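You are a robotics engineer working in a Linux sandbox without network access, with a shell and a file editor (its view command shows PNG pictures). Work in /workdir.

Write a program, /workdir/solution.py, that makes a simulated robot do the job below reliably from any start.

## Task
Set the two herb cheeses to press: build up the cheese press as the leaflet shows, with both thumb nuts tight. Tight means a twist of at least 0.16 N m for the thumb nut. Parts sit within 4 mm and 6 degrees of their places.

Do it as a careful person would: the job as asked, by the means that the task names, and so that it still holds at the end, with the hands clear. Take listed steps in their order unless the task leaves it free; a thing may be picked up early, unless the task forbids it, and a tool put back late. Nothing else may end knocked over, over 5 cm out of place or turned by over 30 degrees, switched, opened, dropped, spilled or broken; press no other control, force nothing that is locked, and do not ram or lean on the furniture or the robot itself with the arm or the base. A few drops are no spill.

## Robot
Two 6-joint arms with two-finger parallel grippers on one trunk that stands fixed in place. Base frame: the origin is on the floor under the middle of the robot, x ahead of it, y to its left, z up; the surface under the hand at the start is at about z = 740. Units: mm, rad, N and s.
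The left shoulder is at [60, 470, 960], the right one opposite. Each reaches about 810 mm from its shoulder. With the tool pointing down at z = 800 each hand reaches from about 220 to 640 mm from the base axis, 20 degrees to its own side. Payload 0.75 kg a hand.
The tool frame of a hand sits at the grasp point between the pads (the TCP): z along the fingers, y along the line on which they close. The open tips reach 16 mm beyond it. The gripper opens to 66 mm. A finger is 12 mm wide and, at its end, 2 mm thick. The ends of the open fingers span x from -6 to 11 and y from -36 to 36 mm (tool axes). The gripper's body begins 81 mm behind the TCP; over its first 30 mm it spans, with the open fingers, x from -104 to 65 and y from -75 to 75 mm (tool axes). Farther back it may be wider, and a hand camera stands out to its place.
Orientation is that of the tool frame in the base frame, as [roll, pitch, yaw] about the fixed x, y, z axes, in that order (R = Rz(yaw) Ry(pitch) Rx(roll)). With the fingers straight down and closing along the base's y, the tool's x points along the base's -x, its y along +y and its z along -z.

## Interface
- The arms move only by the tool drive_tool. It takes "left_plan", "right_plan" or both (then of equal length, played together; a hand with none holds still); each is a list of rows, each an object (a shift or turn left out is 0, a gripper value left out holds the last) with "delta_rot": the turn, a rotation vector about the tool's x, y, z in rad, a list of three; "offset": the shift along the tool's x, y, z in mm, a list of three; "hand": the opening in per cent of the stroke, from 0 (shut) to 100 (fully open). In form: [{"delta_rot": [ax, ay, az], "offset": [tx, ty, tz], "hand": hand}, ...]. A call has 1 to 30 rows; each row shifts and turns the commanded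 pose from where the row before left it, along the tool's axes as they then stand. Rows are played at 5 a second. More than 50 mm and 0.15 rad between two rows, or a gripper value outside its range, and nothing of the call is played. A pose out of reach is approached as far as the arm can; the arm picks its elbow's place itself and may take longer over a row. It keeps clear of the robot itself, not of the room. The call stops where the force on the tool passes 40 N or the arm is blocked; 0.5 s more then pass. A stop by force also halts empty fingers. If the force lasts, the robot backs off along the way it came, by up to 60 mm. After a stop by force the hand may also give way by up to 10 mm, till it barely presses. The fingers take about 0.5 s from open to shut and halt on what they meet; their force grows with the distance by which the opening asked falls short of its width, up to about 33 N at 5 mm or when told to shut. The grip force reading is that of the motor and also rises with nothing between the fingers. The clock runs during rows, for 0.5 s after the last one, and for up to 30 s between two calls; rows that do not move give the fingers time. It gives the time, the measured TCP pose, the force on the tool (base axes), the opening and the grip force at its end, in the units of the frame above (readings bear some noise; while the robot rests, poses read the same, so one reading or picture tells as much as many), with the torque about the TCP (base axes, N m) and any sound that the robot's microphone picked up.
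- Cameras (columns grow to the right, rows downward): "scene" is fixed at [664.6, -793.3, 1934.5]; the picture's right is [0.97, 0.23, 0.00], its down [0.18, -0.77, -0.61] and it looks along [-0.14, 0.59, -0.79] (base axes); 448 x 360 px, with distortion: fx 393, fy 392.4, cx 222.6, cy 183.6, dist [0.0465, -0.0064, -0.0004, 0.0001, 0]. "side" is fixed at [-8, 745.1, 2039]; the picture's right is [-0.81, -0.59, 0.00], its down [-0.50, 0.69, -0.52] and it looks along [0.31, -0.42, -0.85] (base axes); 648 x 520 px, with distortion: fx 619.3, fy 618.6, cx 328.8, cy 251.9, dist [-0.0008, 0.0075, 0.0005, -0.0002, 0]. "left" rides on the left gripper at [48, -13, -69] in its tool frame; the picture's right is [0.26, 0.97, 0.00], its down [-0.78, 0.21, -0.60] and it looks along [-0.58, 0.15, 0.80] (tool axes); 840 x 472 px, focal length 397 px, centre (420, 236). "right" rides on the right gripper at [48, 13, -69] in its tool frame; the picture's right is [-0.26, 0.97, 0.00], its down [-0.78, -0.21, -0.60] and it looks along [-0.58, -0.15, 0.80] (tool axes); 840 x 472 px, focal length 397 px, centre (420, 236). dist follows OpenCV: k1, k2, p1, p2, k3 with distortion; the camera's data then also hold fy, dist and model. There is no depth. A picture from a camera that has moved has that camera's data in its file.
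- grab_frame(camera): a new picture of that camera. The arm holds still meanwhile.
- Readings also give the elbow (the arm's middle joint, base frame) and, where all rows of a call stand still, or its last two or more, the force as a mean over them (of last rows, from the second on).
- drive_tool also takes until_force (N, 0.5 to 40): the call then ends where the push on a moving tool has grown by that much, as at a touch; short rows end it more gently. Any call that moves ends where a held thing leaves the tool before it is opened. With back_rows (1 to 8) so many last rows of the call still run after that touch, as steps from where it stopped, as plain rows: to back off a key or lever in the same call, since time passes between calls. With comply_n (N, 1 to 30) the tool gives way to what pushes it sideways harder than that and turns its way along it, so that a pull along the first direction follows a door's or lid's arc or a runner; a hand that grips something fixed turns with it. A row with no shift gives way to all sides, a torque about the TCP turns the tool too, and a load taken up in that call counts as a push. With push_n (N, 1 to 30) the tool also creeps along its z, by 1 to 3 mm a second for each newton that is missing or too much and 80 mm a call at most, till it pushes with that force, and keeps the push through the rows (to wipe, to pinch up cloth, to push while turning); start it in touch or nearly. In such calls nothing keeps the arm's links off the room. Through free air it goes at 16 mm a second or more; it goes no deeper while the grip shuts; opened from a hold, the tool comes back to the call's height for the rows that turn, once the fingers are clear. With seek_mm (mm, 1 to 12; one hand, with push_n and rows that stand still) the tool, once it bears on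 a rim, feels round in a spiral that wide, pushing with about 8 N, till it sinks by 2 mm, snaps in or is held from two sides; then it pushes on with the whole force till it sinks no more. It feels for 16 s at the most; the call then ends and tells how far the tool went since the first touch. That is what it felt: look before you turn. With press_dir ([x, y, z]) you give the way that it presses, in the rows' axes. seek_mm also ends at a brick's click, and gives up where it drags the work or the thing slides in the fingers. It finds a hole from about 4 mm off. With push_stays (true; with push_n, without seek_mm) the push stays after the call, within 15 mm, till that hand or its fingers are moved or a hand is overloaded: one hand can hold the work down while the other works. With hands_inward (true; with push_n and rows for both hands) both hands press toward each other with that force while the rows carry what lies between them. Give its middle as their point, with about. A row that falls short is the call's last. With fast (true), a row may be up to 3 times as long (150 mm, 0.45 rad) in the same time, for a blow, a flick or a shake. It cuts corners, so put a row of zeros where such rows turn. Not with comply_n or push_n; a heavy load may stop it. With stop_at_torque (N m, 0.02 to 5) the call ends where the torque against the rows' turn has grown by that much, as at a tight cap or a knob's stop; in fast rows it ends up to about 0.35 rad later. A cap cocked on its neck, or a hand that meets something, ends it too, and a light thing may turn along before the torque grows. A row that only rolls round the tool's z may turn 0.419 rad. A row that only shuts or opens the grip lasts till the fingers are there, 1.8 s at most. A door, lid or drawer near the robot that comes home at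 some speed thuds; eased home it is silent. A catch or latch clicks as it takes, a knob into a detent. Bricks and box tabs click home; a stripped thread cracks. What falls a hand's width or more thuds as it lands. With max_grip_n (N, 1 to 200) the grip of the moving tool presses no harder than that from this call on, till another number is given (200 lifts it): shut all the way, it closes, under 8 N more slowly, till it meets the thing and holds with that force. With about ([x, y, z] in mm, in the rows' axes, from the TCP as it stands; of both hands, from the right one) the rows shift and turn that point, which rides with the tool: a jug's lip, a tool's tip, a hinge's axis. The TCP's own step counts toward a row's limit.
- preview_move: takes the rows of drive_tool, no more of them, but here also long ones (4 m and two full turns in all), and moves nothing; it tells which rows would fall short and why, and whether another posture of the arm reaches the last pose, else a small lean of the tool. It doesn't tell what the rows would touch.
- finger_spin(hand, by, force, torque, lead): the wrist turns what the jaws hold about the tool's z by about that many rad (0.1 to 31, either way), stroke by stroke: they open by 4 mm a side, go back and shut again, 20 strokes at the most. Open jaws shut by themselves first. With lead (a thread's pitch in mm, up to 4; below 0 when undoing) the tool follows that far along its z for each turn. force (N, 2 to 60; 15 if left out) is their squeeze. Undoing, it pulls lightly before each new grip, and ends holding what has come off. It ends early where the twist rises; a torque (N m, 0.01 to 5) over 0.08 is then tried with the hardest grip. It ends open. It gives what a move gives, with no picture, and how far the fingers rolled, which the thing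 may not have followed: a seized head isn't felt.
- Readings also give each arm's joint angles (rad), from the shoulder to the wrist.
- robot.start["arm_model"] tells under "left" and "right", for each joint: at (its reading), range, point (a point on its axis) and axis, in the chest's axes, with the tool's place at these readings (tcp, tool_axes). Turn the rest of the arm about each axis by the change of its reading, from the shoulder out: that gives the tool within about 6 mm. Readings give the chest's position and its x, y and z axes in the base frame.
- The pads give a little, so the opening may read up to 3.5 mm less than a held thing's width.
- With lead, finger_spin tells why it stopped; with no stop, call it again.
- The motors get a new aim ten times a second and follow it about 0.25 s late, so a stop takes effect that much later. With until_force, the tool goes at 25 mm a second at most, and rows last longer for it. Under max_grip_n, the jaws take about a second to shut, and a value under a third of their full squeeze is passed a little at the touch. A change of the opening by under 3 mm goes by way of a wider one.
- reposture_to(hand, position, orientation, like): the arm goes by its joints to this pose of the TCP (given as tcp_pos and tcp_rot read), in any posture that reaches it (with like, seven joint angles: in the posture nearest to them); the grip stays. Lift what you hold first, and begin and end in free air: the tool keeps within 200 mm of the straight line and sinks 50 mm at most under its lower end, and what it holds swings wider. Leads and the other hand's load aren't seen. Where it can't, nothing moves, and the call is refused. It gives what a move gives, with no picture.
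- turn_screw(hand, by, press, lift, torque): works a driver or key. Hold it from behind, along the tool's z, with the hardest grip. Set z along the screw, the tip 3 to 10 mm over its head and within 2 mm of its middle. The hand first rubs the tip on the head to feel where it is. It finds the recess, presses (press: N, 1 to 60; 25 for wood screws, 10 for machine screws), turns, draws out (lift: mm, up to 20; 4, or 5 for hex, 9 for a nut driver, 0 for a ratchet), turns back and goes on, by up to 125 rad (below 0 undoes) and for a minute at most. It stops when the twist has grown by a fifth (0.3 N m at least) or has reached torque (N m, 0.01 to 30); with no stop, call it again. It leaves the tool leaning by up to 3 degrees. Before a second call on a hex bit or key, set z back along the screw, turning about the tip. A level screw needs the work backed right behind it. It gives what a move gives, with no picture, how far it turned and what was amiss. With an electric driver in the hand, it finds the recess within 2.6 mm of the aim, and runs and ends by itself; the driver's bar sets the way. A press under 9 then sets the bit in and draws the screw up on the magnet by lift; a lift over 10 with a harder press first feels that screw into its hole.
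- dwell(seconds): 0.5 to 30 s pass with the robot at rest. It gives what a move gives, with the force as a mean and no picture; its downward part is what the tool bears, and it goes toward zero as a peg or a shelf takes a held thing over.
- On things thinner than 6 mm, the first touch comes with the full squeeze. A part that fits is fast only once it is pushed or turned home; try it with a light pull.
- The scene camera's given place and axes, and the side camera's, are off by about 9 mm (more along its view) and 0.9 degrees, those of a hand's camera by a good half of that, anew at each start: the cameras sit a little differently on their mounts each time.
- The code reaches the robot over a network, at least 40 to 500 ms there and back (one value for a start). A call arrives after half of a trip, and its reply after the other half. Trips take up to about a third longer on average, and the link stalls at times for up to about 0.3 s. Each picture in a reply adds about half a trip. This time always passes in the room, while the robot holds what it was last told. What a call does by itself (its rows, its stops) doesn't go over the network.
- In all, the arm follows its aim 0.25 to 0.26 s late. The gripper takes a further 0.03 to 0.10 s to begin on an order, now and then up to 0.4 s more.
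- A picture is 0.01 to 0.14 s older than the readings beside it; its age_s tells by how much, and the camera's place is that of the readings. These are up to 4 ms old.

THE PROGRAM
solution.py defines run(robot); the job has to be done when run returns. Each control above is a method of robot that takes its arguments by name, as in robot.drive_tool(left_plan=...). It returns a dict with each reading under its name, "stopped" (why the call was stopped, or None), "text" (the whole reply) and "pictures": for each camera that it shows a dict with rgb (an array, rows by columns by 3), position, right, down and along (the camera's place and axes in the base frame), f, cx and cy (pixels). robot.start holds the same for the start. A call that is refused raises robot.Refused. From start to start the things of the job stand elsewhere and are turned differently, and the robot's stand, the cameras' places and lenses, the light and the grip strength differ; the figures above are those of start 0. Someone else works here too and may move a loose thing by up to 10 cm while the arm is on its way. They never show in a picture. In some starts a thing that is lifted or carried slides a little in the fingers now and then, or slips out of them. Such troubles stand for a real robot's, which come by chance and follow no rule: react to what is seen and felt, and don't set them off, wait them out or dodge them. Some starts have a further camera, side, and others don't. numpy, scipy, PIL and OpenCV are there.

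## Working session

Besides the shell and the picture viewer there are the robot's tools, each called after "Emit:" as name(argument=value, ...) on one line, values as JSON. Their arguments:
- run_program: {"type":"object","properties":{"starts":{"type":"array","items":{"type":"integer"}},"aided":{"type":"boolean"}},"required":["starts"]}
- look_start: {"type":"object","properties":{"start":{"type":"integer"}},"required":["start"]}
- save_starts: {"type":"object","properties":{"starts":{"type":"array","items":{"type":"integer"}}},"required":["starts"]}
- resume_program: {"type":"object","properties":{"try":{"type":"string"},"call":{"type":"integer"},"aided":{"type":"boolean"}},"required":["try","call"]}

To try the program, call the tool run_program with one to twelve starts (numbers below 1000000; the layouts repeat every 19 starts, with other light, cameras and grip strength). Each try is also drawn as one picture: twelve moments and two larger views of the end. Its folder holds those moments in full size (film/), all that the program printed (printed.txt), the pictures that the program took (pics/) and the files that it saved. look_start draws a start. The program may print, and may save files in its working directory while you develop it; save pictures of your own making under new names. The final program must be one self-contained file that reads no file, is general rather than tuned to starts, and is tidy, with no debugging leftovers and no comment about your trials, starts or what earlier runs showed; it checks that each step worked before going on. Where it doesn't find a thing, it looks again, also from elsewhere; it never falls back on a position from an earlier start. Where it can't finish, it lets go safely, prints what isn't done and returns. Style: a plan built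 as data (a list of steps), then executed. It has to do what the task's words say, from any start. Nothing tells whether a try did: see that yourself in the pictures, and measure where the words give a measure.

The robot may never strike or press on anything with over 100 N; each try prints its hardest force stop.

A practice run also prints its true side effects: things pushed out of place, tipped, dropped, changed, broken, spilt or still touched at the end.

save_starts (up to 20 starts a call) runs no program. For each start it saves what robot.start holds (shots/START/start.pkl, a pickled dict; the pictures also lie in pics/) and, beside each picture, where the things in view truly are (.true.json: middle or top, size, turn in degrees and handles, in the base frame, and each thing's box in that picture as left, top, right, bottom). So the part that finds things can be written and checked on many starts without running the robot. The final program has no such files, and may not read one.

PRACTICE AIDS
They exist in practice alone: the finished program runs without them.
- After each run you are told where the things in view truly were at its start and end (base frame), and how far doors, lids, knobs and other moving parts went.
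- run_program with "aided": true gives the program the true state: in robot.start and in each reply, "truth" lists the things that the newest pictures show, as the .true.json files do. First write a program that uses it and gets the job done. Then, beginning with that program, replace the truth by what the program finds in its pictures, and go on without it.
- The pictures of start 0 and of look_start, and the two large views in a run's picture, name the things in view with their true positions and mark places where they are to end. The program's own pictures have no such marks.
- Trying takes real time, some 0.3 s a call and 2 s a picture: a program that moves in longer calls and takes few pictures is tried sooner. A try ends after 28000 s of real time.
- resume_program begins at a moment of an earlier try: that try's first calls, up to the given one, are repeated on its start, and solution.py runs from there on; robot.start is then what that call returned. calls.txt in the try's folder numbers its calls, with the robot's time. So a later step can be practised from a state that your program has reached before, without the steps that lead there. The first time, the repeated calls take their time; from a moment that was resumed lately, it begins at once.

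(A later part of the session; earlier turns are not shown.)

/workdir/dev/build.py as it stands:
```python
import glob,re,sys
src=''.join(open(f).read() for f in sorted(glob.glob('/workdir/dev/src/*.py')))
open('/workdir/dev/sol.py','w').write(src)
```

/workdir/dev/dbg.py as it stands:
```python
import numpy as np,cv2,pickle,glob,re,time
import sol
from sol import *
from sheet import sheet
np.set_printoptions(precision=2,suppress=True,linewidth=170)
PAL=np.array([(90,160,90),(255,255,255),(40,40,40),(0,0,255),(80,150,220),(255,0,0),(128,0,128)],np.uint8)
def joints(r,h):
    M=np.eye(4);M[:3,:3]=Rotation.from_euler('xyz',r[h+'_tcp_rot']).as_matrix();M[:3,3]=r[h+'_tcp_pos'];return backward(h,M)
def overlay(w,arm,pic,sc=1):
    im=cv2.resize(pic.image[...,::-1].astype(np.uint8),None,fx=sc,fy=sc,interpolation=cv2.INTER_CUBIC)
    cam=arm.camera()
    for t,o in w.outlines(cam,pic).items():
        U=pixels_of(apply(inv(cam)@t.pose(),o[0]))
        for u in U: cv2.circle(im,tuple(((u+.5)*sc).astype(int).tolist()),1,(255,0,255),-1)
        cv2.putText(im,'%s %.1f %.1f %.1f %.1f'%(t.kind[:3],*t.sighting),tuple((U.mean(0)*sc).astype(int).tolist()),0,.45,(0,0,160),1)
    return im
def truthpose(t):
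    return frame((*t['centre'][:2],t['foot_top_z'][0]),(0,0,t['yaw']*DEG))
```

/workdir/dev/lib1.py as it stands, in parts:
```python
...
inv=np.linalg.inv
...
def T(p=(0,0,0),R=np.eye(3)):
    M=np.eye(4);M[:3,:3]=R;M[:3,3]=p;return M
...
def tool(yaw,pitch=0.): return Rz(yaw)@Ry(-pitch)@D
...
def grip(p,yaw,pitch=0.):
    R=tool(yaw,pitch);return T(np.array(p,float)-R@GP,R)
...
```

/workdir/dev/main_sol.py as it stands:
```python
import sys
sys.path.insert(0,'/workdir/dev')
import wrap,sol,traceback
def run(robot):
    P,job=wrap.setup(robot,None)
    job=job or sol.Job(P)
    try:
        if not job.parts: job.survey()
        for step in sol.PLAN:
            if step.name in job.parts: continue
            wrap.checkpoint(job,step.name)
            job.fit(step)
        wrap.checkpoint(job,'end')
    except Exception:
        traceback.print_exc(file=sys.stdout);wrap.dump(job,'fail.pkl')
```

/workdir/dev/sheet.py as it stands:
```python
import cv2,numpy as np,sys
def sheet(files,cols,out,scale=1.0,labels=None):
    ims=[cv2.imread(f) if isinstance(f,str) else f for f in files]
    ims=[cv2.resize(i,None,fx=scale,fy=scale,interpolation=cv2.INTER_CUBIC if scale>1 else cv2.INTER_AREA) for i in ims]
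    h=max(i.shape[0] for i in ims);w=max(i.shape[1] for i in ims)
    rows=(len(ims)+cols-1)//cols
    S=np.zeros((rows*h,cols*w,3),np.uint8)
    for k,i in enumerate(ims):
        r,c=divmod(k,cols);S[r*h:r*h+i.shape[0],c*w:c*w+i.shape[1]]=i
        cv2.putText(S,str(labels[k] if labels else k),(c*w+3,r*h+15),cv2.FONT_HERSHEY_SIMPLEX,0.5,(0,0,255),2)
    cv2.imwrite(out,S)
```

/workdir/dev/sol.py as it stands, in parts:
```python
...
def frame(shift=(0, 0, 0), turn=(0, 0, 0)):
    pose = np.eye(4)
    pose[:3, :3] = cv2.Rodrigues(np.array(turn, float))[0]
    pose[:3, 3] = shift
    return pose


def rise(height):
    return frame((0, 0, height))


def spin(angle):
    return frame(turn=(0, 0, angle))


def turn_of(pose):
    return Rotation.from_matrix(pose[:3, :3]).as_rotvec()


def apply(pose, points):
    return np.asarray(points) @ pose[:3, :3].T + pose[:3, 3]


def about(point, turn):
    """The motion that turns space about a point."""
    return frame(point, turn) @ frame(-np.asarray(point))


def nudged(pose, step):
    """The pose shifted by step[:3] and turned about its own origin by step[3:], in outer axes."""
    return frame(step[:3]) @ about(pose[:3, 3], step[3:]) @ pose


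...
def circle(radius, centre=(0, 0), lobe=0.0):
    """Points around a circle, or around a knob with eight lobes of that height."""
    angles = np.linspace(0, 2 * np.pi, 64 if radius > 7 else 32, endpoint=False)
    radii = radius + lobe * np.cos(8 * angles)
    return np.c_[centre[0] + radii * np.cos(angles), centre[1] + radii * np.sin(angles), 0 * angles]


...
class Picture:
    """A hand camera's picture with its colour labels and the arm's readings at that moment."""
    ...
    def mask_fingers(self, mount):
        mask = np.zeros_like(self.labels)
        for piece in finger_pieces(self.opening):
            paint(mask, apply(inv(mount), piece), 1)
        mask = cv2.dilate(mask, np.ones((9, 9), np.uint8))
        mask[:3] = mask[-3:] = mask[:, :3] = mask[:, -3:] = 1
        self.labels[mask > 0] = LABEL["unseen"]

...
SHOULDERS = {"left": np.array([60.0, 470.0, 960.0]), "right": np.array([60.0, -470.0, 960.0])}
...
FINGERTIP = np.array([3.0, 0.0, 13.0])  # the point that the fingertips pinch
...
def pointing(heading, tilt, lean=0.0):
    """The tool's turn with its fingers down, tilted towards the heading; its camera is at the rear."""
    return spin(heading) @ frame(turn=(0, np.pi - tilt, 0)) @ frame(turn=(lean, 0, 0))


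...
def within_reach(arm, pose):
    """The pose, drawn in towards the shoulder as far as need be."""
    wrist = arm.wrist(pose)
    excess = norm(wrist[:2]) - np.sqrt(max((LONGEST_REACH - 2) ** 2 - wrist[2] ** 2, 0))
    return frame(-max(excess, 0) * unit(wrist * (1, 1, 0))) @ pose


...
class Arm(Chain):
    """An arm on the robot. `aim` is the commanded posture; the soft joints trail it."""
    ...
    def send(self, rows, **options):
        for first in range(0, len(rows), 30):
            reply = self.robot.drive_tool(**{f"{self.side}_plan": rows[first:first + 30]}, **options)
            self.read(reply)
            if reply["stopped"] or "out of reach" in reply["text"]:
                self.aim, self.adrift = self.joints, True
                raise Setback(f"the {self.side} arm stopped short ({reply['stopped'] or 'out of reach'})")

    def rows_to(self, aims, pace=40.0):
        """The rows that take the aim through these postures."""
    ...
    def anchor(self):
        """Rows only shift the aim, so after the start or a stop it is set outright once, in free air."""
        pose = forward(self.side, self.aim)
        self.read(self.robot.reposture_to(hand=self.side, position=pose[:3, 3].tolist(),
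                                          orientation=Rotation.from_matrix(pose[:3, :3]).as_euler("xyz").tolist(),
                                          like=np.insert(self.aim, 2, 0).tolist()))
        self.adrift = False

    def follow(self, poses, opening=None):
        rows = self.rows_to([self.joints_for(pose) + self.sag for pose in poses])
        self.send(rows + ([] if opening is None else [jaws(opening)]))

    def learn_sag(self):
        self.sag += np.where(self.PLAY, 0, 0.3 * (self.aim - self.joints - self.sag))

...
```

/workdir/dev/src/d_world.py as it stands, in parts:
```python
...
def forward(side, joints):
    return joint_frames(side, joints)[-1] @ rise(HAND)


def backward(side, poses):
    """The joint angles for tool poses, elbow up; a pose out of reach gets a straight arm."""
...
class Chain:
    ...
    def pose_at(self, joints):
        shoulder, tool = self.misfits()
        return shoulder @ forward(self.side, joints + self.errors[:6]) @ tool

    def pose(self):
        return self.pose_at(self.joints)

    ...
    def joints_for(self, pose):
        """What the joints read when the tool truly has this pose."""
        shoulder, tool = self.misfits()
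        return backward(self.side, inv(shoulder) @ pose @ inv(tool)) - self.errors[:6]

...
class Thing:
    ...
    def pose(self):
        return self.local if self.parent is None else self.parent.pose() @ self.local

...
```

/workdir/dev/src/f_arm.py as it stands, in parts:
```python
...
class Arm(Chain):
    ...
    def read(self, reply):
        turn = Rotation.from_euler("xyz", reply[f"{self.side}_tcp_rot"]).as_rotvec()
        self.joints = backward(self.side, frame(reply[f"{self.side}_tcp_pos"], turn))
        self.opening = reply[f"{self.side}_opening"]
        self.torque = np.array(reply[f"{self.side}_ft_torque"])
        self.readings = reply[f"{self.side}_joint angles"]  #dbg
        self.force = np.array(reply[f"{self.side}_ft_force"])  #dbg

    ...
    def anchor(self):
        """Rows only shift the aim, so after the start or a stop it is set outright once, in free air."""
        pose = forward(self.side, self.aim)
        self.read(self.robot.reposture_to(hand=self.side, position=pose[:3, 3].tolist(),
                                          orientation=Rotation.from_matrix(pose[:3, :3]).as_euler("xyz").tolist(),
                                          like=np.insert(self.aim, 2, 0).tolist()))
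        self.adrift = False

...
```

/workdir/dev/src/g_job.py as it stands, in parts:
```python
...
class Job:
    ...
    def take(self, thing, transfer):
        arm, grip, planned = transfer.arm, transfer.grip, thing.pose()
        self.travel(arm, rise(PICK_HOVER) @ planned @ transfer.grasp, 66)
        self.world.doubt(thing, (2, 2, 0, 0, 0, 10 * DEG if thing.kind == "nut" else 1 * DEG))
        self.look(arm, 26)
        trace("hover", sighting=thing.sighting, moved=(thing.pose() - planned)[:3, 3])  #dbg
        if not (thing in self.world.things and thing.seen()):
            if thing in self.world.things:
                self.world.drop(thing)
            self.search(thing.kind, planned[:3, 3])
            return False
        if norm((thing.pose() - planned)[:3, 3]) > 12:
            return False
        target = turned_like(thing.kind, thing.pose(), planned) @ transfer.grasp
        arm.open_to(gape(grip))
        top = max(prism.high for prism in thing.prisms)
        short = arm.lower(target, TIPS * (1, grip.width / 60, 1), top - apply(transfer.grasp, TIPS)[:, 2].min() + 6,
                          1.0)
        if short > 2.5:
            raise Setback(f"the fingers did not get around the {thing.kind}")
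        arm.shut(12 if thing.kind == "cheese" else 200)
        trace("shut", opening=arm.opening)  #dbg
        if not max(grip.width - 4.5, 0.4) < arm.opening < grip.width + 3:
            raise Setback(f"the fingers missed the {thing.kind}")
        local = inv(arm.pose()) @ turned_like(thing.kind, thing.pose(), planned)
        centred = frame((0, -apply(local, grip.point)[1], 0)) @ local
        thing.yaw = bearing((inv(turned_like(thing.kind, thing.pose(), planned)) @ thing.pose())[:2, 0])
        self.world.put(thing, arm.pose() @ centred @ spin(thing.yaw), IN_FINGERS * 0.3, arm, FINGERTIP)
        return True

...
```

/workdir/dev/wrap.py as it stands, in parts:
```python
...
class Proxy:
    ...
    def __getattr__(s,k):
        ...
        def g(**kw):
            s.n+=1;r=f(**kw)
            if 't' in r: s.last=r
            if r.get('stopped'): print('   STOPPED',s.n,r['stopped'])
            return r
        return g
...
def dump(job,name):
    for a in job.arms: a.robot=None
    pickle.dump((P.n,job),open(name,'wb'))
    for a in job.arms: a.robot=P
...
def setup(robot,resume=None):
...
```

```bash
cd /workdir/dev; python - <<'EOF'
p='src/f_arm.py';s=open(p).read()
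s=s.replace('''        self.readings = reply[f"{self.side}_joint angles"]  #dbg
''','''        self.posture = list(reply[f"{self.side}_joint angles"])
''')
s=s.replace("like=np.insert(self.aim, 2, 0).tolist()","like=self.posture")
open(p,'w').write(s)
EOF
python build.py; cp main_sol.py ../solution.py
cat > rl.py <<'EOF'
# replay a look offline: rl.py run call -> returns job, arm, picture
from dbg import *
import os
def rundir(r): return glob.glob('/workdir/runs/%03d_start*'%int(r))[0] if str(r).isdigit() else glob.glob('/workdir/runs/%s'%r)[0]
def load(r,n):
    d=rundir(r);n=int(n)
    _,job=pickle.load(open(d+'/look_%04d.pkl'%n,'rb'))
    side,q,op,tint,widest=job.dbg
    arm=[a for a in job.arms if a.side==side][0]
    rgb=cv2.imread(d+'/raw_%04d.png'%n)[...,::-1]
    pic=Picture(rgb,q,op,tint);pic.mask_fingers(arm.mount)
    return job,arm,pic,widest
sol.trace=lambda *a,**k:None
EOF
python - <<'EOF'
p='/workdir/dev/wrap.py';s=open(p).read()
s=s.replace('''            if 't' in r: s.last=r
''','''            if 't' in r: s.last=r
            if k=='grab_frame': cv2.imwrite('raw_%04d.png'%s.n,r['pictures'][kw['camera']]['rgb'][...,::-1],[16,1])
''')
open(p,'w').write(s)
EOF
df -h /workdir | tail -1; du -sh /workdir/runs
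```

```text
/dev/vda        252G  3.0G   79G   4% /
860M	/workdir/runs
```

Emit:
run_program(starts=[8])

```text
start 8: the program ran to its end; ended at 195 s after 69 calls; force stops 0; side effects: cp tray is still touched; cp base is still touched; picture: runs/018_start8/film.png
truly, at the start (base frame, mm): cheese press base middle [373.0, -13.0, 830.0], turned 47.0 degrees; whey tray middle [359.0, 313.0, 751.0], turned 4.0 degrees; draining grid middle [600.0, 244.0, 757.0], turned 16.0 degrees; pressing bar middle [671.0, -429.0, 748.0], turned -173.0 degrees; cheese mould middle [373.0, 441.0, 770.0], turned -70.0 degrees; herb cheese middle [492.0, -454.0, 763.0], turned -14.0 degrees; wooden follower middle [557.0, -176.0, 760.0], turned -84.0 degrees; press spring middle [534.0, -237.0, 758.0], turned 129.0 degrees; brass washer middle [535.0, -561.0, 743.0], turned 26.0 degrees; cheese mould middle [607.0, 397.0, 770.0], turned -58.0 degrees; herb cheese middle [605.0, -537.0, 763.0], turned 178.0 degrees; wooden follower middle [613.0, -76.0, 760.0], turned -156.0 degrees; press spring middle [574.0, -343.0, 758.0], turned 113.0 degrees; brass washer middle [348.0, -349.0, 743.0], turned -177.0 degrees; thumb nut middle [297.0, -468.0, 749.0], turned 162.0 degrees; thumb nut middle [608.0, -255.0, 749.0], turned 62.0 degrees
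truly, at the end (base frame, mm): cheese press base middle [373.0, -13.0, 830.0], turned 47.0 degrees; whey tray middle [419.0, -33.0, 773.0], turned -133.0 degrees; draining grid middle [600.0, 244.0, 757.0], turned 16.0 degrees; pressing bar middle [671.0, -429.0, 748.0], turned -173.0 degrees; cheese mould middle [373.0, 441.0, 770.0], turned -70.0 degrees; herb cheese middle [492.0, -454.0, 763.0], turned -14.0 degrees; wooden follower middle [557.0, -176.0, 760.0], turned -84.0 degrees; press spring middle [534.0, -237.0, 758.0], turned 129.0 degrees; brass washer middle [535.0, -561.0, 743.0], turned 26.0 degrees; cheese mould middle [607.0, 397.0, 770.0], turned -58.0 degrees; herb cheese middle [605.0, -537.0, 763.0], turned 178.0 degrees; wooden follower middle [613.0, -76.0, 760.0], turned -156.0 degrees; press spring middle [574.0, -343.0, 758.0], turned 113.0 degrees; brass washer middle [348.0, -349.0, 743.0], turned -177.0 degrees; thumb nut middle [297.0, -468.0, 749.0], turned 162.0 degrees; thumb nut middle [608.0, -255.0, 749.0], turned 62.0 degrees
49 step name=tray t=154.80 cpu=27.65
49 plan arm=left cost=3.89 direct=True grip=((0 43.50 11) 3.14 3 0 0) tilt=0.00 at=[365.22 314.71 739.94]
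52 hover sighting=(0.53 0.78 0.99 0.99) moved=[-0.54 -0.36 0.02]
65 shut opening=2.00
68 held sighting=(0.11 0.23 0.60 0.60) at=[4.48 -43.53 23.38] axis=[-0.02 0.00 -1.00]
Traceback (most recent call last):
  File "solution.py", line 12, in run
    job.fit(step)
    ~~~~~~~^^^^^^
  File "/workdir/dev/sol.py", line 1442, in fit
    self.bring(arm, thing, seat, transfer.goal, step)
    ~~~~~~~~~~^^^^^^^^^^^^^^^^^^^^^^^^^^^^^^^^^^^^^^^
  File "/workdir/dev/sol.py", line 1413, in bring
    short = arm.lower(tool_pose(), probes, step.entry + 4, step.slack)
  File "/workdir/dev/sol.py", line 1210, in lower
    self.step_to(rise(height - step) @ goal)
    ~~~~~~~~~~~~^^^^^^^^^^^^^^^^^^^^^^^^^^^^
  File "/workdir/dev/sol.py", line 1186, in step_to
    self.send(self.rows_to([wanted + lag], pace=12))
    ~~~~~~~~~^^^^^^^^^^^^^^^^^^^^^^^^^^^^^^^^^^^^^^^
  File "/workdir/dev/sol.py", line 1145, in send
    raise Setback(f"the {self.side} arm stopped short ({reply['stopped'] or 'out of reach'})")
sol.Setback: the left arm stopped short (out of reach)
```

```bash
cd /workdir/dev; python - <<'EOF'
p='src/g_job.py';s=open(p).read()
s=s.replace("-apply(local, grip.point)[1]","-apply(local @ transfer.grasp, FINGERTIP)[1]")
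open(p,'w').write(s)
p='main_sol.py';s=open(p).read()
s=s.replace("wrap.setup(robot,None)","wrap.setup(robot,RESUME)").replace("def run(","RESUME=None\ndef run(")
open(p,'w').write(s)
EOF
cat > use.sh <<'EOF'
#!/bin/bash
# use.sh [run call] : build, and set the checkpoint from which solution.py resumes
cd /workdir/dev; python build.py
if [ -n "$1" ]; then d=$(ls -d /workdir/runs/$1*|head -1); sed "s#^RESUME=None#RESUME='$d/ck_$(printf %04d $2).pkl'#" main_sol.py > ../solution.py; else cp main_sol.py ../solution.py; fi
python -c "import sol"
EOF
chmod +x use.sh; ./use.sh 018 49
```

```text
(no output)
```

Emit:
resume_program(try="018_start8", call=49)

```text
start 8: the program ran to its end; ended at 326 s after 111 calls; force stops 0; side effects: none; picture: runs/019_start8/film.png
truly, at the start (base frame, mm): cheese press base middle [373.0, -13.0, 830.0], turned 47.0 degrees; whey tray middle [359.0, 313.0, 751.0], turned 4.0 degrees; draining grid middle [600.0, 244.0, 757.0], turned 16.0 degrees; pressing bar middle [671.0, -429.0, 748.0], turned -173.0 degrees; cheese mould middle [373.0, 441.0, 770.0], turned -70.0 degrees; herb cheese middle [492.0, -454.0, 763.0], turned -14.0 degrees; wooden follower middle [557.0, -176.0, 760.0], turned -84.0 degrees; press spring middle [534.0, -237.0, 758.0], turned 129.0 degrees; brass washer middle [535.0, -561.0, 743.0], turned 26.0 degrees; cheese mould middle [607.0, 397.0, 770.0], turned -58.0 degrees; herb cheese middle [605.0, -537.0, 763.0], turned 178.0 degrees; wooden follower middle [613.0, -76.0, 760.0], turned -156.0 degrees; press spring middle [574.0, -343.0, 758.0], turned 113.0 degrees; brass washer middle [348.0, -349.0, 743.0], turned -177.0 degrees; thumb nut middle [297.0, -468.0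, 749.0], turned 162.0 degrees; thumb nut middle [608.0, -255.0, 749.0], turned 62.0 degrees
truly, at the end (base frame, mm): cheese press base middle [373.0, -13.0, 830.0], turned 47.0 degrees; whey tray middle [374.0, -13.0, 764.0], turned -133.0 degrees; draining grid middle [373.0, -13.0, 774.0], turned 47.0 degrees; pressing bar middle [671.0, -429.0, 748.0], turned -173.0 degrees; cheese mould middle [373.0, 441.0, 770.0], turned -70.0 degrees; herb cheese middle [492.0, -454.0, 763.0], turned -14.0 degrees; wooden follower middle [557.0, -176.0, 760.0], turned -84.0 degrees; press spring middle [534.0, -237.0, 758.0], turned 129.0 degrees; brass washer middle [535.0, -561.0, 743.0], turned 26.0 degrees; cheese mould middle [607.0, 397.0, 770.0], turned -58.0 degrees; herb cheese middle [605.0, -537.0, 763.0], turned 178.0 degrees; wooden follower middle [613.0, -76.0, 760.0], turned -156.0 degrees; press spring middle [574.0, -343.0, 758.0], turned 113.0 degrees; brass washer middle [348.0, -349.0, 743.0], turned -177.0 degrees; thumb nut middle [297.0, -468.0, 749.0], turned 162.0 degrees; thumb nut middle [608.0, -255.0, 749.0], turned 62.0 degrees
49 step name=tray t=151.30 cpu=0.95
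49 plan arm=left cost=3.89 direct=True grip=((0 43.50 11) 3.14 3 0 0) tilt=0.00 at=[365.22 314.71 739.94]
52 hover sighting=(0.53 0.62 0.99 0.99) moved=[-0.19 -0.26 -0.08]
66 shut opening=2.00
69 held sighting=(0.14 0.61 1.00 0.52) at=[1.98 43.76 24.47] axis=[0.00 -0.00 -1.00]
79 held sighting=(0.14 0.57 1.00 0.50) at=[2.06 43.98 23.98] axis=[0.00 -0.02 -1.00]
79 placed short=-0.44 error=[0.70 -0.22 0.08] tilt=0.80
83 left sighting=(0.57 0.57 1.00 0.26) error=[0.27 -1.08 0.51]
83 step name=grid t=206.80 cpu=4.18
83 plan arm=left cost=3.04 direct=True grip=((0 0 25) 1.57 8 0 0) tilt=12.00 at=[606.01 245.22 739.93]
85 hover sighting=(0.72 0.65 1.00 0.58) moved=[0.32 -0.26 0.05]
97 shut opening=7.10
99 held sighting=(0.49 0.64 0.98 0.61) at=[9.14 0.01 34.42] axis=[-0.21 -0.00 -0.98]
113 held sighting=(0.45 0.57 0.98 0.57) at=[8.66 0.25 34.62] axis=[-0.24 -0.00 -0.97]
113 placed short=2.38 error=[0.64 4.03 2.04] tilt=0.96
115 held sighting=(0.49 0.64 0.94 0.56) at=[9.57 -0.02 34.29] axis=[-0.23 0.00 -0.97]
130 held sighting=(0.49 0.59 0.92 0.57) at=[9.67 -0.03 34.19] axis=[-0.23 -0.00 -0.97]
130 placed short=19.89 error=[-0.12 2.45 19.85] tilt=0.73
132 held sighting=(0.48 0.60 0.94 0.55) at=[9.49 0.04 34.21] axis=[-0.23 -0.00 -0.97]
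145 held sighting=(0.39 0.61 0.93 0.46) at=[9.47 0.07 34.42] axis=[-0.23 -0.00 -0.97]
145 placed short=2.19 error=[-0.33 0.63 2.32] tilt=0.27
149 left sighting=(0.74 0.58 0.96 0.47) error=[0.25 -1.03 0.13]
149 step name=first mould t=305.00 cpu=12.95
149 plan arm=left cost=3.09 direct=True grip=((0 0 48) 0 60 0 0) tilt=12.00 at=[613.35 397.84 740.16]
152 hover sighting=(0.88 0.61 1.00 1.00) moved=[0.11 0.05 -0.04]
Traceback (most recent call last):
  File "solution.py", line 13, in run
    job.fit(step)
    ~~~~~~~^^^^^^
  File "/workdir/dev/sol.py", line 1439, in fit
    if not self.take(thing, transfer):
           ~~~~~~~~~^^^^^^^^^^^^^^^^^
  File "/workdir/dev/sol.py", line 1387, in take
    raise Setback(f"the fingers did not get around the {thing.kind}")
sol.Setback: the fingers did not get around the mould
```

```bash
cd /workdir/runs/019_start8; awk '$1>=99 && $1<=130' trace.txt | cut -c1-175 | sed 's/\.[0-9][0-9]//g;s/lag0=[^]]*] //' | grep turn | head -14;  awk '$1>=99 && $1<=130' trace.txt | grep lower | cut -c1-90; awk '$1>=152' trace.txt | grep lower
```

```text
100 turn want=[1 27 28 7 -58 -7] got=[0 26 31 5 -60 -4] lag1=[3 -9 -6 3 -3 -7]
101 turn want=[1 11 2 2 -13 -4] got=[0 11 2 4 -16 -9] lag1=[4 -10 -6 1 -0 -2]
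102 turn want=[1 2 1 -2 -1 4] got=[-0 1 5 2 0 -3] lag1=[6 -9 -10 -3 -2 9]
103 turn want=[1 2 -3 -4 -4 8] got=[1 0 0 -3 -3 10] lag1=[6 -8 -14 -4 -2 7]
104 turn want=[0 1 -3 -1 -1 -2] got=[1 0 2 -2 -6 -5] lag1=[6 -6 -20 -3 1 -1]
105 turn want=[-0 6 -3 1 -2 2] got=[0 6 -2 -0 2 0] lag1=[5 -6 -21 -2 -2 2]
106 turn want=[-1 4 0 1 -11 1] got=[0 4 -0 -2 -14 0] lag1=[-5 -6 -20 1 -0 4]
107 turn want=[-2 4 2 3 -3 0] got=[-2 7 -0 0 -0 5] lag1=[-4 -10 -17 4 -3 -0]
108 turn want=[0 7 6 3 -17 -5] got=[-1 7 -0 4 -16 -2] lag1=[-3 -10 -10 3 -5 -3.5
109 turn want=[1 3 7 -0 -5 -3] got=[-0 -0 10 1 -16 -0] lag1=[4 -6 -13 1 5 -6]
110 turn want=[2 5 -2 -2 8 -2] got=[0 4 -2 -0 16 -7] lag1=[6 -6 -14 -0 -1 -1]
111 turn want=[1 4 0 -1 -12 4] got=[0 4 -6 -1 -0 4] lag1=[7 -5 -7 -0 -13 0]
112 turn want=[1 1 6 -0 -13 0] got=[0 1 0 4 -20 -2] lag1=[8 -4 -1 -5 -6 3]
116 turn want=[2 45 -9 0 -20 3] got=[-0 48 -3 3 -22 4] lag1=[3 -7 -20 2 3 5]
99 lower height=55.55 astray=2.30 behind=0.53 force=[0.10 -0.50 -0.60]
100 lower height=32.49 astray=1.40 behind=0.23 force=[0.30 -1.40 -0.60]
101 lower height=25.62 astray=0.87 behind=0.01 force=[-0.20 -0.10 0.60]
102 lower height=22.69 astray=2.05 behind=-0.94 force=[-1.50 0.70 0.30]
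103 lower height=22.19 astray=1.38 behind=-1.45 force=[-0.40 1.10 0.40]
104 lower height=21.29 astray=0.93 behind=-2.35 force=[-1.30 1.80 0.00]
105 lower height=18.16 astray=1.87 behind=-2.98 force=[-2.30 3.40 0.20]
106 lower height=16.20 astray=1.46 behind=-2.42 force=[-1.60 2.30 1.30]
107 lower height=11.66 astray=1.21 behind=-3.55 force=[-1.80 3.40 0.40]
108 lower height=7.81 astray=2.35 behind=-1.71 force=[-0.70 1.00 0.30]
109 lower height=5.46 astray=2.87 behind=-0.14 force=[0.40 -1.20 -0.30]
110 lower height=2.76 astray=2.02 behind=-0.13 force=[-1.70 3.80 1.80]
111 lower height=2.37 astray=0.69 behind=1.97 force=[-3.00 5.10 6.10]
112 lower height=2.38 astray=4.14 behind=4.50 force=[-0.70 0.50 6.10]
115 lower height=54.72 astray=1.56 behind=0.60 force=[0.70 0.90 -0.60]
116 lower height=28.59 astray=2.91 behind=-3.32 force=[-1.50 1.80 -0.70]
117 lower height=23.41 astray=2.17 behind=-4.61 force=[-2.30 2.30 -0.90]
118 lower height=23.23 astray=1.04 behind=-4.82 force=[-2.30 3.10 -0.60]
119 lower height=22.39 astray=1.43 behind=-5.66 force=[-1.50 1.60 -0.50]
120 lower height=22.52 astray=2.45 behind=-5.52 force=[1.50 -1.20 -1.30]
121 lower height=21.45 astray=2.08 behind=-6.55 force=[1.10 -1.20 -0.60]
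122 lower height=21.10 astray=1.23 behind=-6.91 force=[0.50 -0.50 -0.60]
123 lower height=21.19 astray=1.60 behind=-6.83 force=[1.90 -1.00 -1.70]
124 lower height=21.01 astray=1.57 behind=-7.01 force=[1.20 -1.60 -0.60]
125 lower height=20.41 astray=0.44 behind=-7.60 force=[2.10 -3.40 -0.60]
126 lower height=19.93 astray=0.57 behind=-5.57 force=[1.30 -1.80 -0.20]
127 lower height=19.41 astray=1.56 behind=-3.61 force=[-2.00 3.40 -0.50]
128 lower height=19.98 astray=2.33 behind=-0.53 force=[-1.50 -0.10 0.00]
129 lower height=19.89 astray=2.62 behind=1.91 force=[-0.10 -1.20 1.60]
153 lower height=47.02 astray=2.11 behind=-5.85 force=[2.10 -0.40 -0.10]
154 lower height=40.19 astray=3.55 behind=5.51 force=[1.70 -1.00 1.50]
155 lower height=26.37 astray=0.64 behind=5.11 force=[0.50 -0.70 0.60]
156 lower height=17.62 astray=4.79 behind=0.16 force=[-4.90 0.80 0.60]
157 lower height=15.93 astray=0.65 behind=0.96 force=[-4.00 0.70 1.20]
158 lower height=13.61 astray=0.80 behind=1.16 force=[-3.10 0.10 0.60]
159 lower height=12.82 astray=2.98 behind=4.01 force=[-0.80 0.00 1.10]
160 lower height=9.99 astray=1.42 behind=5.21 force=[0.40 0.50 1.40]
```

```bash
cd /workdir/dev; python - <<'EOF'
import pickle,numpy as np,cv2
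d=pickle.load(open('/workdir/runs/014_start8/fr.pkl','rb'))
im=np.full((900,1400,3),255,np.uint8)
for c,k in enumerate('ab'):
  L=d[k]*1e3
  for j in range(6):
    y0=75+150*j;x0=700*c
    cv2.line(im,(x0,y0),(x0+690,y0),(200,200,200))
    for col,v in (((255,0,0),L[:,j]),((0,0,255),L[:,6+j]-(L[:,6+j]-L[:,j]).mean())):
        P=np.c_[x0+np.arange(len(v))*8.5,y0-2.8*v].astype(np.int32)
        cv2.polylines(im,[P],False,col)
        for p in P: cv2.circle(im,tuple(p.tolist()),2,col,-1)
cv2.imwrite('/workdir/view/a.png',im)
EOF
```

```text
(no output)
```

View /workdir/view/a.png

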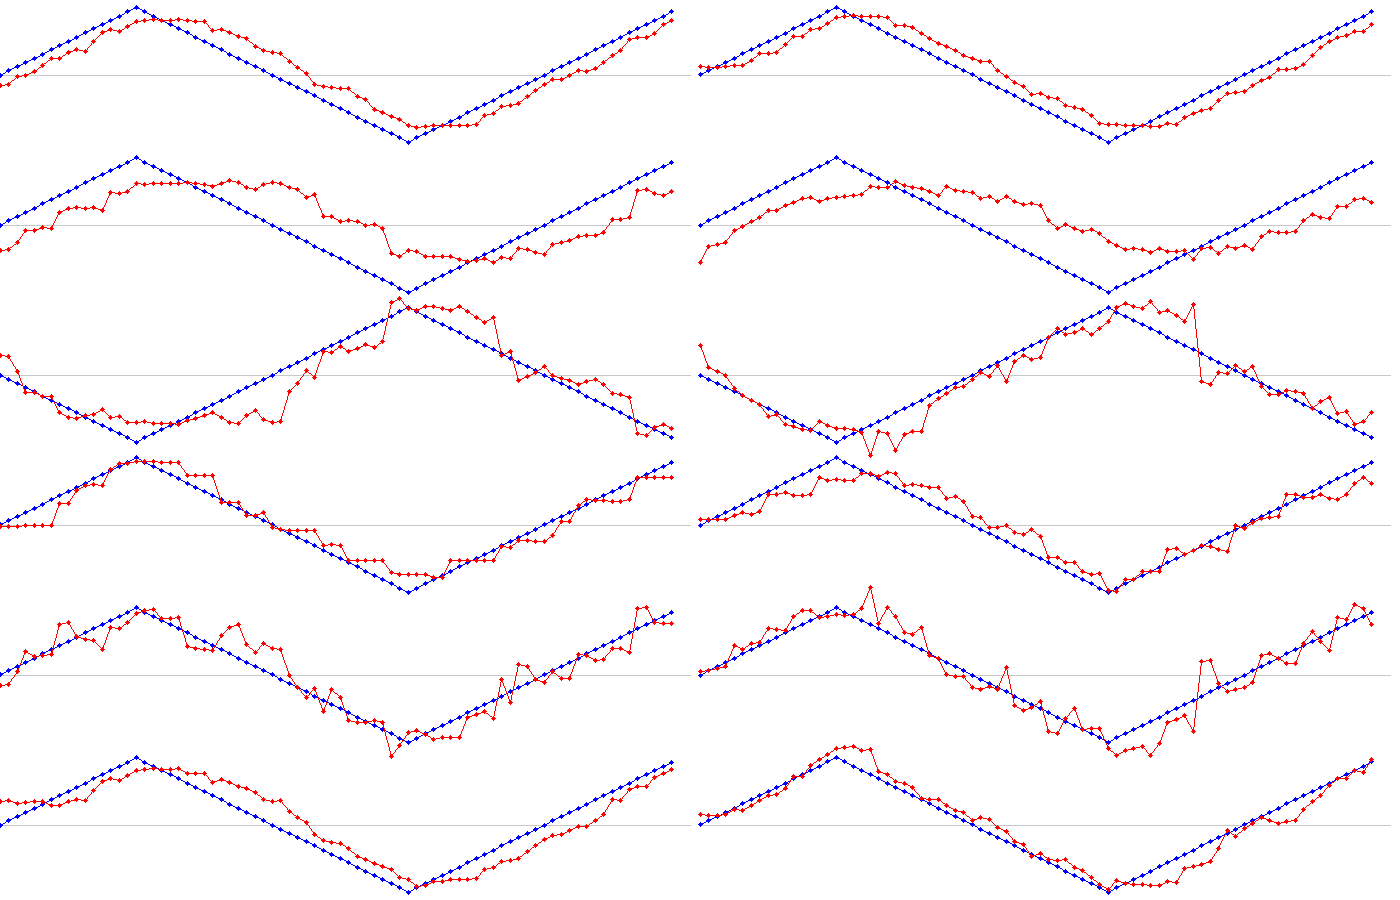

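```bash
cd /workdir/dev; python - <<'EOF'
from dbg import *
d=pickle.load(open('/workdir/runs/014_start8/fr.pkl','rb'))
import lib1
im=np.full((900,1400,3),255,np.uint8)
for c,(k,M) in enumerate((('a',lib1.T((480,-150,960),lib1.tool(0.6,0.0))),('b',lib1.T((600,-150,960),lib1.tool(0.5,0.4))))):
  q0=backward('right',M);R=spin(q0[0])[:3,:3]
  def cart(q):
      P=forward('right',q0+q);return np.r_[(P-M)[:3,3]@R*4,turn_of(P@inv(M))@R*1e3]
  A=np.array([cart(l[:6]) for l in d[k]]);B=np.array([cart(l[6:]) for l in d[k]])
  print(k,np.std(np.diff(B-A,axis=0),0)/[4,4,4,1,1,1])
  A2=np.array([cart(l[:6]) for l in d[k+'d']]);B2=np.array([cart(l[6:]) for l in d[k+'d']]);print(' dither',np.std(B2-A2,0)/[4,4,4,1,1,1])
  for j in range(6):
    y0=75+150*j;x0=700*c
    cv2.line(im,(x0,y0),(x0+690,y0),(200,200,200))
    for col,v in (((255,0,0),A[:,j]*.3),((0,0,255),(B-A)[:,j]-(B-A)[:,j].mean())):
        P=np.c_[x0+np.arange(len(v))*8.5,y0-2.8*v].astype(np.int32)
        cv2.polylines(im,[P],False,col)
        for p in P: cv2.circle(im,tuple(p.tolist()),2,col,-1)
cv2.imwrite('/workdir/view/a.png',cv2.resize(im,None,fx=.8,fy=.8,interpolation=cv2.INTER_AREA))
EOF
```

```text
a [0.56 0.71 0.74 2.39 3.89 1.07]
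 dither [0.71 0.66 1.22 1.55 3.59 1.79]
b [0.55 0.75 1.08 2.41 3.42 1.49]
 dither [0.75 0.63 2.83 1.77 4.38 1.86]
```

View /workdir/view/a.png

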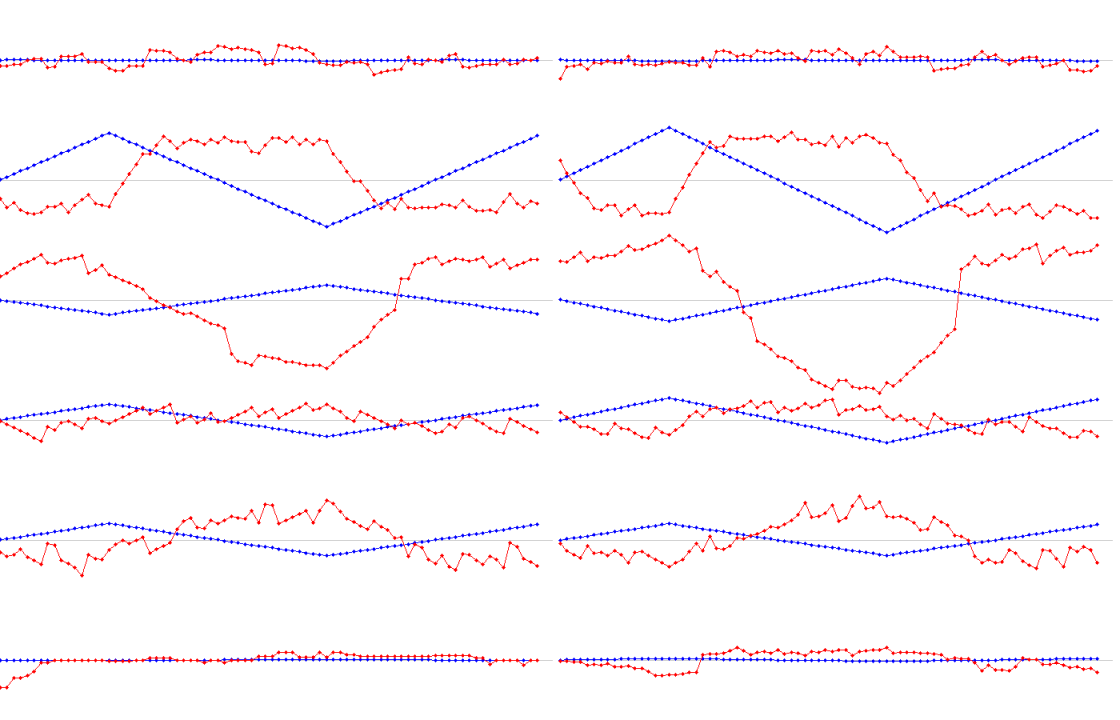

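```bash
cd /workdir; cat > solution.py <<'EOF'
import sys
sys.path.insert(0,'/workdir/dev')
import wrap,sol
from dbg import *
def run(robot):
    P,_=wrap.setup(robot,None)
    arm=Arm(P,'right');arm.follow([rise(40)@arm.pose()]);arm.anchor()
    out={}
    for pname,spot,tilt in (('low',(560,-470,790),0),('high',(600,-470,930),0.3)):
      goal=frame(spot)@spin(-0.35)@frame((-500,0,0))@frame((500,0,0))@pointing(0,tilt)
      goal=about(SHOULDERS['right'],(0,0,-0.45))@goal
      arm.follow([rise(200)@goal])
      for name,nrows,rest,gain in (('one',1,0,1),('rest',1,3,1),('slow',4,0,1),('half',1,0,.5),('open',1,0,0),('slowhalf',4,2,.5)):
        arm.follow([rise(110)@goal,rise(70)@goal]);L=[];lag=arm.aim-arm.joints;drift=[]
        for k in range(16):
            h=65-2.5*k
            w=arm.joints_for(rise(h)@goal)
            lag=lag+gain*(arm.aim-arm.joints-lag)
            a0=arm.aim
            arm.send(arm.rows_to(np.linspace(a0,w+lag,nrows+1)[1:])+[{}]*rest)
            p=arm.pose();L.append(np.r_[arm.aim,arm.joints,w,arm.force])
            if k%4==0:
                arm.read(robot.dwell(seconds=1.0));drift.append(norm((arm.pose()-p)[:3,3]))
        L=np.array(L);out[pname,name]=L;R=spin(w[0])[:3,:3]
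        E=np.array([(forward('right',l[6:12])-forward('right',l[12:18]))[:3,3]@R for l in L])[3:]
        print(pname,name,'mean',E.mean(0),'std',E.std(0),'dstd',np.diff(E,axis=0).std(0),'drift',np.array(drift))
    pickle.dump(out,open('st.pkl','wb'))
EOF
```

```text
(no output)
```

Emit:
run_program(starts=[2])

```text
start 2: the program ran to its end; ended at 337 s after 256 calls; force stops 0; side effects: none; picture: runs/020_start2/film.png
truly, at the start (base frame, mm): cheese press base middle [322.0, -69.0, 830.0], turned 2.0 degrees; whey tray middle [378.0, 300.0, 751.0], turned 69.0 degrees; draining grid middle [510.0, 138.0, 757.0], turned -92.0 degrees; pressing bar middle [624.0, -358.0, 748.0], turned 93.0 degrees; cheese mould middle [313.0, 81.0, 770.0], turned 16.0 degrees; herb cheese middle [494.0, -463.0, 763.0], turned -91.0 degrees; wooden follower middle [564.0, -163.0, 760.0], turned 104.0 degrees; press spring middle [304.0, -210.0, 758.0], turned 123.0 degrees; brass washer middle [245.0, -245.0, 743.0], turned -165.0 degrees; cheese mould middle [576.0, 458.0, 770.0], turned -37.0 degrees; herb cheese middle [388.0, -473.0, 763.0], turned -148.0 degrees; wooden follower middle [596.0, 1.0, 760.0], turned 160.0 degrees; press spring middle [627.0, -177.0, 758.0], turned -103.0 degrees; brass washer middle [397.0, -605.0, 743.0], turned -79.0 degrees; thumb nut middle [698.0, -388.0, 749.0], turned 11.0 degrees; thumb nut middle [550.0, -246.0, 749.0], turned 49.0 degrees
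truly, at the end (base frame, mm): cheese press base middle [322.0, -69.0, 830.0], turned 2.0 degrees; whey tray middle [378.0, 300.0, 751.0], turned 69.0 degrees; draining grid middle [510.0, 138.0, 757.0], turned -92.0 degrees; pressing bar middle [624.0, -358.0, 748.0], turned 93.0 degrees; cheese mould middle [313.0, 81.0, 770.0], turned 16.0 degrees; herb cheese middle [494.0, -463.0, 763.0], turned -91.0 degrees; wooden follower middle [564.0, -163.0, 760.0], turned 104.0 degrees; press spring middle [304.0, -210.0, 758.0], turned 123.0 degrees; brass washer middle [245.0, -245.0, 743.0], turned -165.0 degrees; cheese mould middle [576.0, 458.0, 770.0], turned -37.0 degrees; herb cheese middle [388.0, -473.0, 763.0], turned -148.0 degrees; wooden follower middle [596.0, 1.0, 760.0], turned 160.0 degrees; press spring middle [627.0, -177.0, 758.0], turned -103.0 degrees; brass washer middle [397.0, -605.0, 743.0], turned -79.0 degrees; thumb nut middle [698.0, -388.0, 749.0], turned 11.0 degrees; thumb nut middle [550.0, -246.0, 749.0], turned 49.0 degrees
low one mean [-0.06  0.02  0.36] std [1.11 0.52 1.15] dstd [1.44 0.51 0.87] drift [0.33 1.08 0.5  1.99]
low rest mean [0.32 0.16 0.36] std [1.63 0.82 1.86] dstd [2.03 0.76 2.16] drift [0.22 0.51 0.24 0.44]
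low slow mean [0.05 0.08 0.12] std [1.07 0.77 1.05] dstd [1.55 0.55 1.61] drift [0.54 0.62 0.2  0.24]
low half mean [-0.05  0.28 -0.16] std [0.92 0.41 1.  ] dstd [0.98 0.27 1.41] drift [1.12 0.33 0.37 0.5 ]
low open mean [ 0.98  0.45 -0.45] std [0.27 0.17 0.57] dstd [0.42 0.17 0.72] drift [0.22 0.51 0.72 0.67]
low slowhalf mean [ 0.11 -0.04  0.33] std [1.41 0.46 1.49] dstd [1.62 0.41 1.43] drift [0.3  0.22 0.22 0.42]
high one mean [0.04 0.07 0.76] std [0.44 0.49 1.46] dstd [0.69 0.53 1.05] drift [0.42 0.24 0.51 1.22]
high rest mean [-0.   -0.2   0.95] std [0.43 0.64 2.03] dstd [0.59 0.56 1.48] drift [0.17 0.33 0.41 0.42]
high slow mean [ 0.03 -0.26  1.03] std [0.87 0.44 1.85] dstd [1.11 0.69 1.79] drift [0.41 0.22 0.42 0.32]
high half mean [-0.08  0.08  1.72] std [0.44 0.37 1.94] dstd [0.54 0.43 1.73] drift [0.2  0.17 0.33 0.55]
high open mean [0.05 0.36 3.24] std [0.47 0.14 3.92] dstd [0.47 0.12 0.93] drift [0.22 0.14 0.24 0.62]
high slowhalf mean [ 0.09 -0.01  1.01] std [0.44 0.43 1.76] dstd [0.76 0.49 1.45] drift [0.22 0.24 0.37 0.45]
```

```bash
cd /workdir; cat > solution.py <<'EOF'
import sys
sys.path.insert(0,'/workdir/dev')
import wrap,sol
from dbg import *
def nudge(arm,motion,W):
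    aim=arm.joints_for(nudged(arm.pose_at(arm.aim),motion));change=aim-arm.aim
    s=np.sign(change)*(arm.PLAY&(abs(change)>0.0007))
    aim=aim+s*np.maximum(0,W-s*(arm.aim-arm.joints))
    arm.send(arm.rows_to([aim],pace=12))
def descend(arm,goal,gain,band,W):
    L=[];gate=10;lined=False
    for k in range(25):
        p=arm.pose();R=spin(arm.joints[0])[:3,:3]
        e=(goal-p)[:3,3]@R;r=turn_of(goal@inv(p))@R;h=-e[2]
        L.append(np.r_[e,r*1e3,lined,arm.force[2]])
        if h<0.6: break
        if h<gate+1.5 and (norm(e[:2])<0.8 or h<gate-2.5): lined=True
        step=min(4,h+.5) if lined else np.clip(0.6*(h-gate),1.5,30)
        b=band*(2 if lined else 1)
        m=np.r_[gain*e[0]*(abs(e[0])>b),e[1]*(abs(e[1])>b),-step];t=r*(abs(r)>0.008)*0.7
        nudge(arm,np.r_[R@m,R@t],W)
    return np.array(L)
def run(robot):
    P,_=wrap.setup(robot,None)
    arm=Arm(P,'right');arm.follow([rise(40)@arm.pose()]);arm.anchor()
    rng=np.random.default_rng(0);out={}
    for rep in range(3):
     for spot,tilt in (((560,-470,810),0),((600,-470,930),0.3),((420,-470,820),0),((700,-470,900),0.5)):
      for key in ((0.8,0.5,0.004),(0.5,0.4,0.003),(0.9,0.7,0.005)):
        goal=about(SHOULDERS['right'],(0,0,-0.45))@frame(spot)@pointing(0,tilt)
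        side=rng.choice([-1,1])
        arm.follow([about(SHOULDERS['right'],(0,0,0.1*side))@within_reach(arm,rise(120)@goal),within_reach(arm,rise(120)@goal),within_reach(arm,rise(80)@goal),rise(45)@goal]);arm.learn_sag()
        out.setdefault(key,[]).append(descend(arm,goal@frame(rng.normal(0,.7,3)),*key))
    for key,Ls in out.items():
        Z=[L[(-L[:,2]<8.5)] for L in Ls]
        print(key,'steps %.1f'%np.mean([len(L) for L in Ls]),'rms',np.sqrt((np.vstack(Z)**2).mean(0)),'max',np.array([norm(z[:,:2],axis=1).max() for z in Z]).round(1),'fz',np.percentile(np.vstack(Z)[:,7],[0,50,100]))
    pickle.dump(out,open('st.pkl','wb'))
EOF
```

```text
(no output)
```

Emit:
run_program(starts=[2])

```text
start 2: the program ran to its end; ended at 338 s after 316 calls; force stops 0; side effects: none; picture: runs/021_start2/film.png
truly, at the start (base frame, mm): cheese press base middle [322.0, -69.0, 830.0], turned 2.0 degrees; whey tray middle [378.0, 300.0, 751.0], turned 69.0 degrees; draining grid middle [510.0, 138.0, 757.0], turned -92.0 degrees; pressing bar middle [624.0, -358.0, 748.0], turned 93.0 degrees; cheese mould middle [313.0, 81.0, 770.0], turned 16.0 degrees; herb cheese middle [494.0, -463.0, 763.0], turned -91.0 degrees; wooden follower middle [564.0, -163.0, 760.0], turned 104.0 degrees; press spring middle [304.0, -210.0, 758.0], turned 123.0 degrees; brass washer middle [245.0, -245.0, 743.0], turned -165.0 degrees; cheese mould middle [576.0, 458.0, 770.0], turned -37.0 degrees; herb cheese middle [388.0, -473.0, 763.0], turned -148.0 degrees; wooden follower middle [596.0, 1.0, 760.0], turned 160.0 degrees; press spring middle [627.0, -177.0, 758.0], turned -103.0 degrees; brass washer middle [397.0, -605.0, 743.0], turned -79.0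 degrees; thumb nut middle [698.0, -388.0, 749.0], turned 11.0 degrees; thumb nut middle [550.0, -246.0, 749.0], turned 49.0 degrees
truly, at the end (base frame, mm): cheese press base middle [322.0, -69.0, 830.0], turned 2.0 degrees; whey tray middle [378.0, 300.0, 751.0], turned 69.0 degrees; draining grid middle [510.0, 138.0, 757.0], turned -92.0 degrees; pressing bar middle [624.0, -358.0, 748.0], turned 93.0 degrees; cheese mould middle [313.0, 81.0, 770.0], turned 16.0 degrees; herb cheese middle [494.0, -463.0, 763.0], turned -91.0 degrees; wooden follower middle [564.0, -163.0, 760.0], turned 104.0 degrees; press spring middle [304.0, -210.0, 758.0], turned 123.0 degrees; brass washer middle [245.0, -245.0, 743.0], turned -165.0 degrees; cheese mould middle [576.0, 458.0, 770.0], turned -37.0 degrees; herb cheese middle [388.0, -473.0, 763.0], turned -148.0 degrees; wooden follower middle [596.0, 1.0, 760.0], turned 160.0 degrees; press spring middle [627.0, -177.0, 758.0], turned -103.0 degrees; brass washer middle [397.0, -605.0, 743.0], turned -79.0 degrees; thumb nut middle [698.0, -388.0, 749.0], turned 11.0 degrees; thumb nut middle [550.0, -246.0, 749.0], turned 49.0 degrees
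(0.8, 0.5, 0.004) steps 8.3 rms [0.66 0.41 4.15 2.27 3.82 2.92 0.94 1.3 ] max [0.6 1.4 0.7 1.1 1.  1.5 1.5 0.6 0.4 1.6 0.3 0.6] fz [0.3  1.15 2.2 ]
(0.5, 0.4, 0.003) steps 9.0 rms [0.75 0.53 4.64 1.52 6.11 3.24 0.93 1.35] max [0.2 0.5 0.6 1.3 1.  1.1 1.2 1.  3.2 0.1 1.4 1.3] fz [-0.1  1.3  2.2]
(0.9, 0.7, 0.005) steps 8.8 rms [1.1  0.7  4.63 1.95 5.47 2.98 0.94 1.27] max [1.1 0.5 0.6 2.7 2.7 1.6 1.4 2.3 0.3 1.8 0.9 2.4] fz [-1.2  1.2  2.3]
```

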